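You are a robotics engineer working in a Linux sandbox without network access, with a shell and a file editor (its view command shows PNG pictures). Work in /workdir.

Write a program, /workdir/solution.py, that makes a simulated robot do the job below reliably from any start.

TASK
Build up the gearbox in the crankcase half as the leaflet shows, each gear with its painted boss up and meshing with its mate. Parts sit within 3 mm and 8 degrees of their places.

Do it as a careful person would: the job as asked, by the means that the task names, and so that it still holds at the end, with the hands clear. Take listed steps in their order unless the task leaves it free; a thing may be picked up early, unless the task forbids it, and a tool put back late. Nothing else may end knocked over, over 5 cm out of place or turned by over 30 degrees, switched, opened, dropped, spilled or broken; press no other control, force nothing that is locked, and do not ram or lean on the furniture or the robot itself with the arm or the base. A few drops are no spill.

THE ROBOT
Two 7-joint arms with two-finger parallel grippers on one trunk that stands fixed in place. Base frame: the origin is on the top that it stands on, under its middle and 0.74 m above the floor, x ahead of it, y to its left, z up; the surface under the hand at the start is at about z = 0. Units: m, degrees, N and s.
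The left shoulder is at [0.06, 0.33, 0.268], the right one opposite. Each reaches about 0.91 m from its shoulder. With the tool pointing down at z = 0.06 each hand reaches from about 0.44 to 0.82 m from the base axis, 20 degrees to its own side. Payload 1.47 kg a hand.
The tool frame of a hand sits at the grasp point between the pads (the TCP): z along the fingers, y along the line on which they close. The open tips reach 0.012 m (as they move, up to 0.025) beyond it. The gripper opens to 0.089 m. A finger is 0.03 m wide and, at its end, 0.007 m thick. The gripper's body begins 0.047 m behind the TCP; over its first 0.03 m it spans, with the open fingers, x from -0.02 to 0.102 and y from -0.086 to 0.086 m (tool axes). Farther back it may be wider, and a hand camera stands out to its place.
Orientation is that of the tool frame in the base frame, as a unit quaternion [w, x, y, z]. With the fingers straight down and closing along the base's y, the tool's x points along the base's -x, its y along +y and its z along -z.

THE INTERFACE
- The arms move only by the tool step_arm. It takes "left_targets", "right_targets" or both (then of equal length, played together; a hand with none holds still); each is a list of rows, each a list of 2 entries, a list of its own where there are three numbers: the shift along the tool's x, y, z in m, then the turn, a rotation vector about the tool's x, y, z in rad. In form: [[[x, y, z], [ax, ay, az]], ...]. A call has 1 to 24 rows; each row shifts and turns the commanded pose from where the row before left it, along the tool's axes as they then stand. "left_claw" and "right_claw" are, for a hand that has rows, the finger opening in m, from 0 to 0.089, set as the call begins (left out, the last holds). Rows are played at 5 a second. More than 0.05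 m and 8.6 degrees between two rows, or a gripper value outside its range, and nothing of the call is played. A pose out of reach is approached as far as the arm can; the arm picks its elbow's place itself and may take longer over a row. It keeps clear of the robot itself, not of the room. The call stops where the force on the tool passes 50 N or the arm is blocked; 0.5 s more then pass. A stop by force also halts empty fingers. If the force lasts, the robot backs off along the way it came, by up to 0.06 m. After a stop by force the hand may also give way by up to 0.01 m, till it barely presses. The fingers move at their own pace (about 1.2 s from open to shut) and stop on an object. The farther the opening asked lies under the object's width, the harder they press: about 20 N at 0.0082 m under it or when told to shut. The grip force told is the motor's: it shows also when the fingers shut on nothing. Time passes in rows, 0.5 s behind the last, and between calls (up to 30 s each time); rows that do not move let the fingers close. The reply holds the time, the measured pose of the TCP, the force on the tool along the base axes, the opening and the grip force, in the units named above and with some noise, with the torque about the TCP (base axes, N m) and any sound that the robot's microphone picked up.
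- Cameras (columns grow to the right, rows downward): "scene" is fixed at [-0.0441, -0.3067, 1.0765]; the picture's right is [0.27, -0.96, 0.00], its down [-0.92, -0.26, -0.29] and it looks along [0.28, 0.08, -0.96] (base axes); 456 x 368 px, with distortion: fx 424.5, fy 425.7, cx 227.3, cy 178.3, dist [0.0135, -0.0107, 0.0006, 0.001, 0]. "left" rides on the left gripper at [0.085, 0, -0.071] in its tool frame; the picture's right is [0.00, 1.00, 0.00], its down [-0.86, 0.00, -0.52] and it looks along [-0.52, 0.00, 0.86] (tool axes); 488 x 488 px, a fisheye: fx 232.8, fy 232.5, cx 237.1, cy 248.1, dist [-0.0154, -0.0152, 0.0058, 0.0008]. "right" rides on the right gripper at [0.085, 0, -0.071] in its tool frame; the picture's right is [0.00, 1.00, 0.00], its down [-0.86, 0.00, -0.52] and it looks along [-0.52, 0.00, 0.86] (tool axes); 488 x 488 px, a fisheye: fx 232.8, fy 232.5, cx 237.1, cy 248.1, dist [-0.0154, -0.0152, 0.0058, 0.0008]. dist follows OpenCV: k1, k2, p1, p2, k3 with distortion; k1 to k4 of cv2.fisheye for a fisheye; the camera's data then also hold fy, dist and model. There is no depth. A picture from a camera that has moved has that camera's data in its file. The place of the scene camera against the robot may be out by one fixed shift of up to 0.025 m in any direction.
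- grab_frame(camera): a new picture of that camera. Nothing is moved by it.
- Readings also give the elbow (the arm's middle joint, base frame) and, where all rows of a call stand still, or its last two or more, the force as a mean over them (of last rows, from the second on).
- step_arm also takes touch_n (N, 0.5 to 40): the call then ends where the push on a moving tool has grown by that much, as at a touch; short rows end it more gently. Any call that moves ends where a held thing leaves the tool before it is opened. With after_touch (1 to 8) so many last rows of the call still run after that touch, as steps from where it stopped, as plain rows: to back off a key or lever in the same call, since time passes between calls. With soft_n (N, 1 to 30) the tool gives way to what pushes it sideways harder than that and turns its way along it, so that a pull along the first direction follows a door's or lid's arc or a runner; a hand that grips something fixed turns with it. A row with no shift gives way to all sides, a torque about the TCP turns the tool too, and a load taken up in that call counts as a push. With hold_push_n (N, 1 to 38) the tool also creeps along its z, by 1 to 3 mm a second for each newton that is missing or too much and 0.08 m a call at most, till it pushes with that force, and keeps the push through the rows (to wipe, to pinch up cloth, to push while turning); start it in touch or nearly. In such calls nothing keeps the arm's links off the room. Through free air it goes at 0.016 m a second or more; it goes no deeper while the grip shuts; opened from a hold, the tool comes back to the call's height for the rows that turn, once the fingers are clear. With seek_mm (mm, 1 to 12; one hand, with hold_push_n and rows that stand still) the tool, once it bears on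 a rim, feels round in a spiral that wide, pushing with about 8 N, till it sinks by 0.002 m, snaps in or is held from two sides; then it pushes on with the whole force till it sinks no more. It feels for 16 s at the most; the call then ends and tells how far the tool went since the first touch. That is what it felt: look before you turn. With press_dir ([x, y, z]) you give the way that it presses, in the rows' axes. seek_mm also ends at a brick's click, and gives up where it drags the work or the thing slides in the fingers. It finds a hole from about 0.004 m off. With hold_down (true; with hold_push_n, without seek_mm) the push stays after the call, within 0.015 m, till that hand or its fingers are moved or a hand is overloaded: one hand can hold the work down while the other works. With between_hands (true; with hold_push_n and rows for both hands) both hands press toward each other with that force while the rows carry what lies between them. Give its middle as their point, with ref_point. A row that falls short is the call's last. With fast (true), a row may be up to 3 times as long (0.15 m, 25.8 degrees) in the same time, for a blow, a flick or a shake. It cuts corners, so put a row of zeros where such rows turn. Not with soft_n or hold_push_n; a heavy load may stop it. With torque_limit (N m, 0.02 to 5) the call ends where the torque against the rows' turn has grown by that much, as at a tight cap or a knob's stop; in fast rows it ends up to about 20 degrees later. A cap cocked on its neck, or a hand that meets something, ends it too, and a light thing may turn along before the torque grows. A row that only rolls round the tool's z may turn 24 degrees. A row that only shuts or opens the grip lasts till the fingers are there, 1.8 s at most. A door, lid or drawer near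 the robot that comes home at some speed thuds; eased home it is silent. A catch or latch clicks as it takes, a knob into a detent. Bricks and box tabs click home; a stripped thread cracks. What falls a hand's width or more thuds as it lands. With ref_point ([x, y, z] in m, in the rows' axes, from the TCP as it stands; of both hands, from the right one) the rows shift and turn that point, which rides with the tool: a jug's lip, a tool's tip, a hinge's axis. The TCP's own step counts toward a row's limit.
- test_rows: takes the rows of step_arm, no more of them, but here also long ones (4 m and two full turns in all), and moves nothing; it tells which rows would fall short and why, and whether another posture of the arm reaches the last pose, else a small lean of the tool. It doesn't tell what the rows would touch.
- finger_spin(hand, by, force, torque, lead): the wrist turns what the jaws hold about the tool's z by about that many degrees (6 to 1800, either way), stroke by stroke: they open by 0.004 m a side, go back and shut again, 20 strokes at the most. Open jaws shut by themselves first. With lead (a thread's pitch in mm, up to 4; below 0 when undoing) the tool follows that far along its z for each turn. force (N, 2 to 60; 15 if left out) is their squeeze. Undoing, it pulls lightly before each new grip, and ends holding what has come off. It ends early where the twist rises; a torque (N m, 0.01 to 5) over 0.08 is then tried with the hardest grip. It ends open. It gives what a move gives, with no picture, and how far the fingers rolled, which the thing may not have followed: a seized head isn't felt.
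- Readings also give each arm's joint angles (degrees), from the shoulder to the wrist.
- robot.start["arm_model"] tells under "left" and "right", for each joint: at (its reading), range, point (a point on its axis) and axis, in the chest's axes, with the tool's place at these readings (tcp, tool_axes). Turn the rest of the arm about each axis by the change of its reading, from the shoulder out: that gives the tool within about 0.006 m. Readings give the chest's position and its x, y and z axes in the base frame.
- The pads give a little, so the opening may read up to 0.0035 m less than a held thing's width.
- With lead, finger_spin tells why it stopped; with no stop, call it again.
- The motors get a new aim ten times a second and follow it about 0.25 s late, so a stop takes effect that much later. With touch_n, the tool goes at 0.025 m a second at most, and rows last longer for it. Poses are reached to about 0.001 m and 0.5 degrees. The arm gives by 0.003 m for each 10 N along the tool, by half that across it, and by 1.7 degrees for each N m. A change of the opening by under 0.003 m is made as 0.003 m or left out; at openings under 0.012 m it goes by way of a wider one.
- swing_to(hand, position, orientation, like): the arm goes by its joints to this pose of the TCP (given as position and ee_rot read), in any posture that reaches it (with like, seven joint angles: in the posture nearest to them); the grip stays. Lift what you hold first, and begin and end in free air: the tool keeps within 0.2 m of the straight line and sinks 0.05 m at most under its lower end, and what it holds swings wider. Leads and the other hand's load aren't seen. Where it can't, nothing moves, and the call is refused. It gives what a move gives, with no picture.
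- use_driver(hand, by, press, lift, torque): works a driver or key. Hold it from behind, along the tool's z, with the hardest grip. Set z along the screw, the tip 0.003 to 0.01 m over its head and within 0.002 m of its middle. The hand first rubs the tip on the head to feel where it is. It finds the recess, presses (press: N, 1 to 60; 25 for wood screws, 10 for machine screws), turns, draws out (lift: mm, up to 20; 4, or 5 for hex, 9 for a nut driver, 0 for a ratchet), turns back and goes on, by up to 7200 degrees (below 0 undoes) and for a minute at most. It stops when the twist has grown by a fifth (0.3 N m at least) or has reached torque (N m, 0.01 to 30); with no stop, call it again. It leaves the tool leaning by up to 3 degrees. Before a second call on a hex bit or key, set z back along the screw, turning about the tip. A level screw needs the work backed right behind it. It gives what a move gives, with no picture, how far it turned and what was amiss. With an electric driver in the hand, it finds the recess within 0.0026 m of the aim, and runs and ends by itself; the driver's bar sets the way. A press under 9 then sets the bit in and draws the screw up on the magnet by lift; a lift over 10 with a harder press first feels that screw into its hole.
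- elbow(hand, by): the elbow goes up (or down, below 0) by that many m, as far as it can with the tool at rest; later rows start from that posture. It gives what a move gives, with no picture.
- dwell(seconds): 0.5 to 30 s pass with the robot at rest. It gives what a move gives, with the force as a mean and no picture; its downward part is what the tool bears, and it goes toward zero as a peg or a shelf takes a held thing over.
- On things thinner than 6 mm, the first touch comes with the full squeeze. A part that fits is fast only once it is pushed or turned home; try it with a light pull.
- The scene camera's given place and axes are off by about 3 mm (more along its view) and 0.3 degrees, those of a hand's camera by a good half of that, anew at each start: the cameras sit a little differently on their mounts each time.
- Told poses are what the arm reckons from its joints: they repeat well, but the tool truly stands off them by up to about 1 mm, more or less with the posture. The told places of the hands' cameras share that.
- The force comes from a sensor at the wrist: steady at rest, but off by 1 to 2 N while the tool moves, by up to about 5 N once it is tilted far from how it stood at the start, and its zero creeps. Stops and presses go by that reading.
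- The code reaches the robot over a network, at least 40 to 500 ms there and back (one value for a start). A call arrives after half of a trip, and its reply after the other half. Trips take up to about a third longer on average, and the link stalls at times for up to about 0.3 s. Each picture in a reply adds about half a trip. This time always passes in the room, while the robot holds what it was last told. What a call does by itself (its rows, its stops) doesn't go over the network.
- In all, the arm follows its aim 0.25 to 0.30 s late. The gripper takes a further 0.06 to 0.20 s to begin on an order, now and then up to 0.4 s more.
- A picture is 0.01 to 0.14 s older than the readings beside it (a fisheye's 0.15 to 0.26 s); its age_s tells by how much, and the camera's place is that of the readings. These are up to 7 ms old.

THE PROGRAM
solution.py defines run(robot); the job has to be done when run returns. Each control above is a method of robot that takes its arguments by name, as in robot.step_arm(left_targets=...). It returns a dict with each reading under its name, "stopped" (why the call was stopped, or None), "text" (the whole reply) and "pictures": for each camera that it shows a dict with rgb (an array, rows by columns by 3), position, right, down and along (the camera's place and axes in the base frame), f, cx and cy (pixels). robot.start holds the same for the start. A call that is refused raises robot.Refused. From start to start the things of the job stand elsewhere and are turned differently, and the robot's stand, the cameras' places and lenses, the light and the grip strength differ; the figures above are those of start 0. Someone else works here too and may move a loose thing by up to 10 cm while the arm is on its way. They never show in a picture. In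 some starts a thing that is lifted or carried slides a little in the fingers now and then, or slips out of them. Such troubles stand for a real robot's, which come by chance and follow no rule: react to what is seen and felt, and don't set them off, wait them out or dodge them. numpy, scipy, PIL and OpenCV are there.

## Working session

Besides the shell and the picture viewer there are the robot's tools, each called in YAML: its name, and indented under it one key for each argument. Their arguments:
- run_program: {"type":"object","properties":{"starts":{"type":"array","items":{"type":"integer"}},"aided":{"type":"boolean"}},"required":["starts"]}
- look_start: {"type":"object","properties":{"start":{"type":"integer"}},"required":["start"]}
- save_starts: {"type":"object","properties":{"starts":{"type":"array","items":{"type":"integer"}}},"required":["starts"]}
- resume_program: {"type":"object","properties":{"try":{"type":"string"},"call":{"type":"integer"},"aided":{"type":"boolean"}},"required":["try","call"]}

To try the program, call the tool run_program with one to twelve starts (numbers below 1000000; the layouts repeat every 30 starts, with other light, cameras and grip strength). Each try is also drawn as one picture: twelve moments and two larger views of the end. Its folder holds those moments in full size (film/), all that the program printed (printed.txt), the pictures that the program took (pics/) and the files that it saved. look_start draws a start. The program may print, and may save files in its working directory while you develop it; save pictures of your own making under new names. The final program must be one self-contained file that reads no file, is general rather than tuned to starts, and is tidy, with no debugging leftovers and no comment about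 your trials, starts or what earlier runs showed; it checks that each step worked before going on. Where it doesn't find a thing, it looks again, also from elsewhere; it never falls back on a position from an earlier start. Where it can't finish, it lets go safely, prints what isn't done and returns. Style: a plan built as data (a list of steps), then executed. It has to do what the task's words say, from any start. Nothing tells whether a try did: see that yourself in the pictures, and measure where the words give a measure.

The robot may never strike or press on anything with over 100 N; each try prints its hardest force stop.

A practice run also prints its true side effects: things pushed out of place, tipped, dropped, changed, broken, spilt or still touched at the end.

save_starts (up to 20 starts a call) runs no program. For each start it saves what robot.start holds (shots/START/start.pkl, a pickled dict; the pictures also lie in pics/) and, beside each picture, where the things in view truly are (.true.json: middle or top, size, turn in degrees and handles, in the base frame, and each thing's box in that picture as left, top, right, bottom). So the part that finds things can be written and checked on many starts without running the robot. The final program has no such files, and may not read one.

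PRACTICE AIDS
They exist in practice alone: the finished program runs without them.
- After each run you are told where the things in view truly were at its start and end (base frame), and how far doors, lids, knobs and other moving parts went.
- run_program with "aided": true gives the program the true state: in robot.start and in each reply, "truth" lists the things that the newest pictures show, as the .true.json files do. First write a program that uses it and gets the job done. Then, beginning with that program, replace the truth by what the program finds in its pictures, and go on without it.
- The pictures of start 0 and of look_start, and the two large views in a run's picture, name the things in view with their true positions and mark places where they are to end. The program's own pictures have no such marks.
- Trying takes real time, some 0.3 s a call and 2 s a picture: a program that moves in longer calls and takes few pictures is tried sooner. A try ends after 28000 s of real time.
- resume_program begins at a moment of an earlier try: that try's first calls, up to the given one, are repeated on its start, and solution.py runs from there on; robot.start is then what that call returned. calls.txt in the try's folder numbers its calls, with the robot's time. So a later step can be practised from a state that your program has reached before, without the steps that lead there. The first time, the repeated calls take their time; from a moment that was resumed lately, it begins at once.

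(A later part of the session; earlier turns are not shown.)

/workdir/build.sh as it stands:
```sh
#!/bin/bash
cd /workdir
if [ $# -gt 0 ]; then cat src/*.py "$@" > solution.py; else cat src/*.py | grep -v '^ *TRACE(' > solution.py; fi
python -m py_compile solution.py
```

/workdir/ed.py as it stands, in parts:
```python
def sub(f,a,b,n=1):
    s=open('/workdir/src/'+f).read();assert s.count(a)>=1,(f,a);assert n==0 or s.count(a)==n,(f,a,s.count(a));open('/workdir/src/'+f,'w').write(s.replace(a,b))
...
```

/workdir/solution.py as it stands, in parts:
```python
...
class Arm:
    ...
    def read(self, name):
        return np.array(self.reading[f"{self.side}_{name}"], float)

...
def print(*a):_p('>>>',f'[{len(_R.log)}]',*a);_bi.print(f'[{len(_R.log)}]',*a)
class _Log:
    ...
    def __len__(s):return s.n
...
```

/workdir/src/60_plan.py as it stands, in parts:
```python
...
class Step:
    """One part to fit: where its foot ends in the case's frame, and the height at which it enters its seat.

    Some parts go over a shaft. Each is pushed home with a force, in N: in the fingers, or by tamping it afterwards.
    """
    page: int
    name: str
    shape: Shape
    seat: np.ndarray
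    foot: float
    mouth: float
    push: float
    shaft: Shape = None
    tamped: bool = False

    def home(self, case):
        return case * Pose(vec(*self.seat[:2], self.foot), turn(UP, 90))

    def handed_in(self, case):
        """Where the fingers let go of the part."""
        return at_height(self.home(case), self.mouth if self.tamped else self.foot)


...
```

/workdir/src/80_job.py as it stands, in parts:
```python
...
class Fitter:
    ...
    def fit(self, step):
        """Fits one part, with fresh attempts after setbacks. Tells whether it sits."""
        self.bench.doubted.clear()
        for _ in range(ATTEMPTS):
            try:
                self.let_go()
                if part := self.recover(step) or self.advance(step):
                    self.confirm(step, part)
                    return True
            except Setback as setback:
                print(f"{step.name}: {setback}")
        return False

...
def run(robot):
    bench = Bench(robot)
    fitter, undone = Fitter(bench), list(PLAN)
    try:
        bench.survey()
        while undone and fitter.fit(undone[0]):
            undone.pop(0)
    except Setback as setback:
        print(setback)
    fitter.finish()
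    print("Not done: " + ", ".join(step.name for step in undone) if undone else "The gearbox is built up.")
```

```bash
cd /workdir; cat src/50_grips.py src/75_choice.py
```

```text
# ---------------------------------------------------------------- grips and carries

PLAY, TIGHT_PLAY, FIRM = 9.0, 5.0, 13.0
DETOUR, GRAZING, AWKWARD, TOO_AWKWARD = 3.5, 6, 12, 30
IN_THE_AIR = 190


@dataclass(frozen=True)
class Grip:
    """A way to pinch a part across a width, with a cost that is the higher the weaker it is.

    The tool is tilted from the part's axis, about the line on which the fingers close, and then rolled. The fingers'
    lower corner lies at a height over the part's foot, and so far short of its axis. From there they may sink on by
    feel. They come open by the play, and are asked to close by the squeeze more than the part lets them.
    """
    width: float
    height: float
    tilt: float = 0
    short: float = 15
    cost: float = 0
    sink: float = 0
    roll: float = 0
    squeeze: float = FIRM
    play: float = PLAY
    frame: Pose = SIDEWAYS

    @property
    def opening(self):
        return self.width + self.play

    @property
    def hold(self):
        """The tool's pose in the part's frame."""
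        axes = turn(NORTH, self.tilt) @ np.diag([1.0, -1.0, -1.0])
        at = vec(self.short, 0, self.height) - axes @ vec(15, 0, tip_reach(self.width))
        return self.frame * Pose(at, axes @ turn(UP, self.roll))


SHAFT_GRIPS = [Grip(14.6, 64), Grip(14.6, 74, cost=0.5), Grip(14.6, 85, cost=1.5), Grip(14.6, 66, 22, 12, 1),
               Grip(14.6, 64, 45, 10, 1.5), Grip(14.6, 48, 45, 14.7, 2), Grip(14.6, 43, 90, -6, 1.5),
               Grip(14.6, 70, 90, -6, 2)]
GRIPS = {
    BEARING: [Grip(34.4, 3.5), Grip(34.4, 3.5, 0, 7, 1), Grip(34.4, 3, 15, 5, 1.5), Grip(34.4, 2.6, 30, 2, 2.5),
              Grip(34.4, 2.4, 45, 0, 3.5), Grip(34.4, 6.8, cost=4), Grip(34.4, -18, 90, -8, 4)],
    MAIN_SHAFT: SHAFT_GRIPS,
    LAY_SHAFT: SHAFT_GRIPS,
    WASHER: [Grip(26.8, -5.5), Grip(26.8, -3.5, cost=2), Grip(26.8, -5, 0, 6, 1.5), Grip(26.8, -5, 20, 5, 1.5),
             Grip(26.8, -2, 30, 0, 3, squeeze=3)]
    + [Grip(26.8, 0.9, tilt, short, cost, 3, squeeze=2, play=TIGHT_PLAY)
       for tilt, short, cost in ((45, 0.9, 3.5), (32, 1, 4), (20, 1.5, 5), (10, 2, 6), (0, 3, 7), (0, 15, 7))],
    DRUM: [Grip(34.2, 48), Grip(34.2, 58, cost=0.5), Grip(34.2, 68, cost=1.5), Grip(34.2, 50, 22, 13, 1),
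           Grip(34.2, 43, 45, 7, 1.5), Grip(34.2, 42, 60, 1, 2), Grip(34.2, 25, 90, -12, 1.5),
           Grip(34.2, 48, 90, -12, 2), Grip(34.2, 34, 90, -6, 4)],
    SPINDLE: [Grip(13.8, 54), Grip(13.8, 64, cost=0.5), Grip(13.8, 73, cost=1.5), Grip(13.8, 55, 22, 12, 1),
              Grip(13.8, 54, 45, 10, 1.5), Grip(13.8, 54, 60, 4, 2), Grip(13.8, 54, 90, -10, 2),
              Grip(27.6, 19, 90, -10, 1.5), Grip(27.6, 19, 90, -5, 4), Grip(13.8, 52, 90, -4.5, 4.5)],
    DOWEL: [Grip(10, 9.8), Grip(10, 12, cost=1.5), Grip(10, 9.8, 0, 6, 1), Grip(10, 9.8, 15, 4, 1.5),
            Grip(10, 9.5, 30, 1, 3), Grip(10, 9.5, 45, 0, 4), Grip(10, 12.5, 90, -4.1, 2, 1.5)],
    STRAINER: [Grip(44, 18), Grip(44, 25, cost=1), Grip(44, 19, 25, 3, 2), Grip(44, 20, 90, -1.6, 2, 2),
               Grip(44, 5, 45, 19.6, 3, 2), Grip(34, 2, 90, -1.6, 2, 2, roll=90)],
}


def gear_grips(shape):
    """By the boss, right down on the face if that is wide enough for the open fingers; or by the teeth."""
    height, sink = (9.3, 0.8) if shape.radius > 18.5 else (9.8, 0)
    across = 2 * shape.radius
    return [Grip(24.4, height, sink=sink), Grip(24.4, height, 0, 6, 1.5, sink), Grip(24.4, height, 20, 2, 3),
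            Grip(across, 1.5, 45, 0, 3.5), Grip(across, -11, 90, -8, 3), Grip(across, 9, 180, -15, 2),
            Grip(across, 6, 180, -15, 2.5), Grip(across, 9, 205, -3, 3)]


def grips_of(shape):
    grips = GRIPS.get(shape) or gear_grips(shape)
    grips = grips + [replace(grip, roll=grip.roll + 180) for grip in grips if grip.tilt % 180 or abs(grip.short) != 15]
    return sorted(grips, key=lambda grip: grip.cost)


def improvised_grips(part, solids, draws=80000):
    """Grips drawn by chance all over a part's waists: the best of those that find room where it lies."""
    shape, found = part.shape, []
    pose, thin = Pose(part.pose.at, shape.facing(part.pose.axes, UP)), shape.height < 3
    for frame, width, low, high in shape.waists:
        tilts, rolls, spins = (CHANCE.choice(values, draws) for values in (range(0, 360, 5), (0, 180), shape.spins))
        inward, deep = np.exp(CHANCE.uniform(np.log(0.5 if thin else 1.5), np.log((15, 10)), (draws, 2))).T
        bites = np.stack([15 + (15 - inward) * CHANCE.choice((-1, 1), draws), 0 * deep, deep], 1)
        spots, tilted = CHANCE.uniform(low, high, (draws, 3)), turn(tilts[:, None] * NORTH) @ np.diag([1.0, -1.0, -1.0])
        corners, spun = spots + np.einsum("nij,nj->ni", tilted, bites), pose.axes @ turn(spins[:, None] * UP)
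        at = pose.at + np.einsum("nij,nj->ni", spun, frame(corners - tilted @ vec(15, 0, tip_reach(width))))
        axes = spun @ frame.axes @ tilted @ turn(rolls[:, None] * UP)
        costs = 3 + 5 / np.sqrt(np.minimum(inward, deep)) + norm(frame(spots) - shape.bulk * UP) / 10
        costs += 5 * (shape.teeth > 0 and frame.at[0] > 0)
        totals, kept = costs + 8 * (1 + axes[:, 2, 2]), np.flatnonzero(axes[:, 2, 2] < -0.5)
        hand = hand_points(width + TIGHT_PLAY)
        tips = np.concatenate([corners_of(*box) for box in hand_boxes(width + TIGHT_PLAY)[:2]])
        for points, rise, most in (tips, 0, draws), (hand[::17], 0, 6000), (hand, 0, 600), (hand, 25, 100):
            kept = kept[np.argsort(totals[kept])[:most]]
            placed = at[kept, None] + points @ axes[kept].transpose(0, 2, 1) + rise * UP
            gaps = gaps_to(solids + [part.solid] * (not rise), placed, 3).min(1)
            totals[kept] -= gaps / 2
            kept = kept[gaps > 0.8]
        found += [(totals[k], Grip(width, corners[k, 2], tilts[k], corners[k, 0], costs[k], 1.5, rolls[k],
                                   2 if thin else FIRM, TIGHT_PLAY, frame)) for k in kept[:12]]
    return [grip for _, grip in sorted(found, key=lambda entry: entry[0])[:20]]


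def best_tool(arm, shape, hold, opening, pose, solids, bound):
    """The least awkward way round a part in which the tool can hold it, and its cost, if that is under a bound."""
    pose = Pose(pose.at, shape.facing(pose.axes, UP))
    tools = [pose * hold.turned(turn(UP, spin), np.zeros(3)) for spin in shape.spins]
    costs = np.array([arm.strain(tool) for tool in tools])
    lifts = [(25, 0), (60, 0)] if pose.at[2] < IN_THE_AIR else []
    for ways in [(0, 0)], [(0, 0), (0, 22), (0, 45), *lifts]:
        tools, costs = [tool for tool, cost in zip(tools, costs) if cost < bound], costs[costs < bound]
        if not tools:
            return None, np.inf
        passed = [tool.shifted(up * UP - back * tool.axis) for tool in tools for up, back in ways]
        gaps = gaps_along(solids, hand_points(opening), passed).reshape(len(tools), len(ways), -1).min(1)
        totals = costs + crowding(gaps)
        costs[totals > totals.min() + 2] = np.inf
    return tools[totals.argmin()], totals.min()


def moved_with(tool, before, after, whole=False):
    """The tool's pose when a part goes from one pose to another; its spin counts only if the whole pose does."""
    rotation = after.axes @ before.axes.T if whole else swing(before.axis, after.axis)
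    return tool.turned(rotation, before.at).shifted(after.at - before.at)


@dataclass(eq=False)
class Carry:
    """How a part gets from a source to a target: by which arm, in which grip, and the tool's two poses.

    Once the part is gripped, held is its pose in the tool's frame; borne tells that it has been pushed against its seat.
    """
    cost: float
    part: Part
    arm: Arm
    grip: Grip
    source: Pose
    pick: Pose
    target: Pose = None
    place: Pose = None
    held: Pose = None
    borne: bool = False

    @property
    def pose(self):
        return self.arm.tool * self.held

    @property
    def pinch(self):
        """The middle of where the pads bear on the part, in the tool's frame."""
        points = self.held(self.part.shape.skin)
        beyond = box_distance(points[:, ::2], vec(-15, -15), vec(15, tip_reach(self.grip.width))) - abs(points[:, 1])
        return points[np.argsort(beyond)[:12]].mean(0) * (1, 0, 1)

    def grasp(self, pose):
        """Notes that the fingers have shut on the part, which squares it up between them."""
        shape = self.part.shape
        self.held = self.arm.tool.inverse() * pose
        across = self.held.axes @ (self.source.axes.T @ self.pick.axes[:, 1])
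        if shape.round and abs(self.held.axis[1]) < 0.7:
            across = unit(NORTH - self.held.axis * self.held.axis[1])
        self.held = self.held.turned(swing(across, NORTH), self.pinch)
        middle = shape.height / 2 * UP
        self.held = self.held.shifted((self.grip.hold.local(middle) - self.held(middle)) * NORTH)
        self.arm.carry = self

    def placing(self, target):
        """The tool's pose, near the planned one, that brings the part as it lies in the fingers to a target."""
        return moved_with(self.place, self.place * self.held, target)

    def divert(self, targets, solids):
        """Aims at the easiest target in reach, for the part as it lies in the fingers. Tells whether there is one."""
        ways = [(*best_tool(self.arm, self.part.shape, self.held.inverse(), self.grip.opening, target, solids, TOO_AWKWARD),
                 target) for target in targets]
        for place, cost, target in sorted(ways, key=lambda way: way[1]):
            if cost < TOO_AWKWARD and self.arm.can_visit(place):
                self.target, self.place = target, place
                return True
        return False

    def check(self):
        if not self.arm.pinches(self.grip.width):
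            self.part.lose(self.arm.tool.at)
            self.arm.carry = None
            self.arm.set_fingers(self.grip.opening)
            raise Setback("it slipped out of the fingers", 0.2)


def takings(part, pose, grips, arms, solids):
    """The ways in which some arms can take a part that lies at a pose, as carries that have no target yet."""
    shape, found = part.shape, []
    sources = [pose] + [pose * Pose(shape.height * UP, turn(EAST, 180))] * bool(shape.reversible)
    for grip, arm, source in itertools.product(grips, arms, sources):
        spent = grip.cost + 2 * part.mishaps[arm, grip]
        pick, cost = best_tool(arm, shape, grip.hold, grip.opening, source, solids, TOO_AWKWARD - spent)
        if spent + cost < TOO_AWKWARD:
            found.append(Carry(spent + cost, part, arm, grip, source, pick))
    return found


def by_cost(carries):
    return sorted(carries, key=lambda carry: carry.cost)


def aimed(takes, targets, solids, bound):
    """Carries aimed at one of some targets, that cost less than a bound and little more than their arm's best."""
    found = []
    for take, target in itertools.product(by_cost(takes), targets):
        left = min([bound] + [carry.cost + 4 for carry in found if carry.arm is take.arm]) - take.cost
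        if left > 0:
            place, cost = best_tool(take.arm, take.part.shape, take.grip.hold, take.grip.opening, target, solids, left)
            if cost < left:
                found.append(replace(take, cost=take.cost + cost, target=target, place=place))
    return by_cost(found)


def headroom(part, others):
    """How near a part would come to some others when it is lifted, but for where it touches them already."""
    solids, skin = [other.solid for other in others], part.shape.skin
    skin = skin[gaps_to(solids, part.pose(skin)[:, None]).min(1) > 1.5]
    return gaps_along(solids, skin, [part.pose.shifted(rise * UP) for rise in range(4, 100, 4)]).min()


# ---------------------------------------------------------------- choosing the next carry

class Choice:
    """The ways to bring a part nearer to its seat, as things lie now. Each gives the carries under a bound of cost."""

    def __init__(self, bench, home):
        self.bench, self.home = bench, home
        self.takes = cache(self.takes)

    def best(self, parts):
        """The first carry in reach, by the plainest way."""
        ways = [(way, bound) for bound in (AWKWARD, TOO_AWKWARD) for way in (self.onward, self.aside, self.relayed)]
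        for way, bound in ways + [(self.fetched, 1.5 * TOO_AWKWARD), (self.cleared, TOO_AWKWARD)]:
            if carry := self.first_in_reach([carry for part in parts for carry in way(part, bound)]):
                return carry
        return None

    def first_in_reach(self, carries):
        return next(filter(self.bench.can_reach, by_cost(carries)[:12]), None)

    def takes(self, part, *but, berth=2.0):
        """The plain ways to take a part. There are none while another one lies over it."""
        bench = self.bench
        room = headroom(part, [other for other in bench.loose() if other not in (part, *but)])
        if room < -1:
            return []
        takes = takings(part, part.pose, grips_of(part.shape), bench.arms, bench.solids(part, *but, berth=berth))
        return [replace(take, cost=take.cost + GRAZING * (room < 3.5)) for take in takes]

    def neighbours(self, part):
        return [other for other in self.bench.loose() if other is not part and norm(other.middle - part.middle) < 120]

    def direct(self, part, bound, *but):
        """Straight to the seat."""
        return aimed(self.takes(part, *but), [self.home], self.bench.solids(part, *but), bound)

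    def put_by(self, part, takes, attitudes, bound):
        """To a free place, in the first of some attitudes that will do."""
        for axes in attitudes if takes else ():
            if found := aimed(takes, self.bench.free_places(part, axes), self.bench.solids(part), bound):
                return found
        return []

    def shifted(self, part, bound):
        return self.put_by(part, self.takes(part), [np.eye(3), part.pose.axes], bound)

    def onward(self, part, bound):
        """Straight to the seat; or a neighbour that is in the way goes to a free place first, if that pays."""
        found = self.direct(part, bound)
        worth = min([bound] + [carry.cost - DETOUR for carry in found])
        for other in self.neighbours(part) if worth > 0 else ():
            for after in self.direct(part, worth, other)[:1]:
                found += [replace(carry, cost=after.cost + DETOUR + carry.cost / 2) for carry in self.shifted(other, bound)]
        return found

    def aside(self, part, bound):
        """Upright to a free place, for a better grip."""
        return self.put_by(part, self.takes(part), [np.eye(3)], bound)

    def relayed(self, part, bound):
        """Out to the other hand, which turns it over."""
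        found = []
        for arm in self.bench.arms if part.pose.axis[2] < 0.6 and not part.shape.reversible else ():
            takes = [take for take in self.takes(part) if take.arm is arm]
            for give in aimed(takes, HANDOVERS[arm.side], self.bench.solids(part), bound)[:10]:
                if takers := self.takers(give, give.place, give.target, 2):
                    found.append(replace(give, cost=give.cost + by_cost(takers)[0].cost))
        return found

    def takers(self, give, tool, pose, count=None):
        solids = self.bench.solids(give.part) + [hand_solid(tool, give.grip.opening)]
        return takings(give.part, pose, grips_of(give.part.shape)[:count], [give.arm.other], solids)

    def taken_over(self, give):
        """The other hand's carry for a part that is held out to it: to the seat, or else aside."""
        part, takes = give.part, self.takers(give, give.arm.tool, give.pose)
        return (self.first_in_reach(aimed(takes, [self.home], self.bench.solids(part), TOO_AWKWARD))
                or self.first_in_reach(self.put_by(part, takes, [np.eye(3)], TOO_AWKWARD)))

    def fetched(self, part, bound):
        """Out into the open, by any grip that finds room: set down flat if that allows it, else as the part lies."""
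        bench, solids = self.bench, self.bench.solids(part)
        takes = self.takes(part, berth=0) + takings(part, part.pose, improvised_grips(part, solids), bench.arms, solids)
        height = WOODEN_BLOCKS[0][-1] + 6 - part.shape.lowest(part.pose.axes)
        as_it_lies = [at_height(Pose(place.at, part.pose.axes), height) for place in bench.free_places(part, part.pose.axes)]
        return self.put_by(part, takes, [np.eye(3), part.pose.axes], bound) or aimed(takes, as_it_lies, solids, bound)

    def cleared(self, part, bound):
        """Any neighbour to a free place."""
        return [carry for other in self.neighbours(part) for carry in self.shifted(other, bound)]
```

```bash
cd /workdir; ./build.sh; wc solution.py; grep -n -iE 'TRACE|pickle|open\(|truth|start [0-9]|trial' solution.py; python - <<'E'
import ast,re,collections
src=open('/workdir/solution.py').read()
t=ast.parse(src)
words=collections.Counter(re.findall(r'[A-Za-z_]\w*',src))
print('once:',[w for w in {n.name for n in ast.walk(t) if isinstance(n,(ast.FunctionDef,ast.ClassDef))}|{n.id for n in ast.walk(t) if isinstance(n,ast.Name) and isinstance(n.ctx,ast.Store)}|{n.attr for n in ast.walk(t) if isinstance(n,ast.Attribute) and isinstance(n.ctx,ast.Store)} if words[w]==1])
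for f in ast.walk(t):
    if isinstance(f,ast.FunctionDef):
        st={n.id for n in ast.walk(f) if isinstance(n,ast.Name) and isinstance(n.ctx,ast.Store)}|{a.arg for a in f.args.args}
        ld={n.id for n in ast.walk(f) if isinstance(n,ast.Name) and isinstance(n.ctx,ast.Load)}
        u=st-ld-{'_','self'}
        if u:print(f.name,u)
print(max(map(len,src.split('\n'))), re.findall(r'\n{4,}',src).__len__())
E
python -m pyflakes solution.py 2>&1 | head; grep -n -B3 -- '# -----' solution.py | head -90
```

```text
  2245  13724 112702 solution.py
1022:    trials = [jostle(sights, pose, spread, 4)]
1023:    if spread[3] and trials[0][1] > 0.4 and trials[0][0].axis[2] < 0.99:
1024:        trials += [jostle(sights, trials[0][0], spread * (1, 1, 1, wider, wider, wider), 7, 100) for wider in (1, 1.4, 1.8)]
1025:    pose, _ = max(trials, key=lambda trial: trial[1])
1059:    tried = [trial for trial in tried if not implausible(shape, trial[0], solids) and is_vacant(shape, trial[0], known)]
1060:    tried.sort(key=lambda trial: -(trial[1] + judge(*trial)))
once: ['page', '__post_init__', '__call__', '__mul__']
facing {'toward'}
132 1
python3.13: No module named pyflakes
25-        self.blame = blame
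26-
27-
28:# ---------------------------------------------------------------- geometry
--
136-
137-
138-
139:# ---------------------------------------------------------------- the gripper's shape
--
176-        grid = np.stack(np.meshgrid(*lines), -1).reshape(-1, 3)
177-        points.append(grid[box_distance(grid, low, high) > -0.1])
178-    return np.concatenate(points)
179:# ---------------------------------------------------------------- cameras
--
305-        return self.centre + self.focal * local[..., :2] * (angle * self.stretch(angle) / off_axis)[..., None]
306-
307-
308:# ---------------------------------------------------------------- fitting edges
--
390-    return np.hstack([slope, np.radians(np.cross(points - about, slope))])
391-
392-
393:# ---------------------------------------------------------------- the crankcase half
--
504-    return colour / colour.mean()
505-
506-
507:# ---------------------------------------------------------------- the parts' shapes
--
654-STRAINER = Plate(44, 5, 34, 4)
655-
656-
657:# ---------------------------------------------------------------- what stands in the way
--
763-    return np.where(gaps.min(-1) < 0.7, np.inf, (3 * (1 - gaps / MARGIN) ** 3).sum(-1))
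764-
765-
766:# ---------------------------------------------------------------- matching a part with pictures
--
880-    return pose, np.sum(weights * (abs(offsets) < 0.6)) / max(len(weights), 20)
881-
882-
883:# ---------------------------------------------------------------- finding parts
--
1146-    return [(shape, pose.along(shape.height / 2)) for _, shape, pose in offers if is_vacant(shape, pose, parts)]
1147-
1148-
1149:# ---------------------------------------------------------------- arms
--
1302-        return self.view_of(self.robot.grab_frame(camera=self.side))
1303-
1304-
1305:# ---------------------------------------------------------------- grips and carries
--
1528-    return gaps_along(solids, skin, [part.pose.shifted(rise * UP) for rise in range(4, 100, 4)]).min()
1529-
1530-
1531:# ---------------------------------------------------------------- the plan
--
1594-             for side, sign in (("left", 1), ("right", -1))}
1595-
1596-
1597:# ---------------------------------------------------------------- the bench: what is known of it, and moving over it
--
1834-        return places
1835-
1836-
1837:# ---------------------------------------------------------------- choosing the next carry
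--
1926-        return [carry for other in self.neighbours(part) for carry in self.shifted(other, bound)]
1927-
1928-
1929:# ---------------------------------------------------------------- fitting the parts
```

```bash
cd /workdir; cat > _a.py <<'E'
from ed import *
import re
def fix(f,fn):
    s=open(f).read();open(f,'w').write(fn(s))
fix('src/00_head.py',lambda s:s.rstrip('\n')+'\n')
fix('src/10_view.py',lambda s:'\n\n'+s.lstrip('\n'))
fix('src/35_find.py',lambda s:re.sub(r'\btrial\b','find',re.sub(r'\btrials\b','finds',s)))
fix('src/60_plan.py',lambda s:s.replace('''    """One part to fit: where its foot ends in the case's frame, and the height at which it enters its seat.

    Some parts''','''    """One part to fit: its picture in the leaflet, where its foot ends in the case's frame, and where it enters its seat.

    Some parts''').replace('    page: int','    picture: int').replace('''    def home(self, case):''','''    def __str__(self):
        return f"{self.name} (picture {self.picture})"

    def home(self, case):'''))
fix('src/80_job.py',lambda s:s.replace('print(f"{step.name}: {setback}")','print(f"{step}: {setback}")').replace('", ".join(step.name for step in undone)','", ".join(map(str, undone))'))
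E
python _a.py; grep -n '\.page\|page' src/*.py x_trace.py t_*.py dv.py | head; ./build.sh; grep -n -B4 -- '# ---.*\(cameras\|gripper\)' solution.py; grep -n 'find\b' solution.py | sed -n 1,30p; tail -14 solution.py
```

```text
133-    lean = swing(-UP, axes[:, 2])
134-    return turn_of(lean), azimuth(lean.T @ axes[:, 0])
135-
136-
137:# ---------------------------------------------------------------- the gripper's shape
--
175-        points.append(grid[box_distance(grid, low, high) > -0.1])
176-    return np.concatenate(points)
177-
178-
179:# ---------------------------------------------------------------- cameras
1025:    pose, _ = max(finds, key=lambda find: find[1])
1059:    tried = [find for find in tried if not implausible(shape, find[0], solids) and is_vacant(shape, find[0], known)]
1060:    tried.sort(key=lambda find: -(find[1] + judge(*find)))
1068:    Its score is that of its find; later pictures have to reach the bar for it to count as still there.
1080:    def find(self, pose, score):
1105:    """A find's score, less for standing on a thin edge or being sunk in the casting; barely enough at a refuted spot."""
1118:    The striking ones come first, as a piece of one can pass for a plain part. Caution holds a find back till more
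1145:                takers[0].find(pose, score)
1384:    """Grips drawn by chance all over a part's waists: the best of those that find room where it lies."""
1967:                    part.find(home.shifted(rise * UP), score)
    return tool.shifted((tool.local(part.pose(part.shape.skin))[:, 2].min() - tip_reach(opening) - 22) * tool.axis)


def run(robot):
    bench = Bench(robot)
    fitter, undone = Fitter(bench), list(PLAN)
    try:
        bench.survey()
        while undone and fitter.fit(undone[0]):
            undone.pop(0)
    except Setback as setback:
        print(setback)
    fitter.finish()
    print("Not done: " + ", ".join(map(str, undone)) if undone else "The gearbox is built up.")
```

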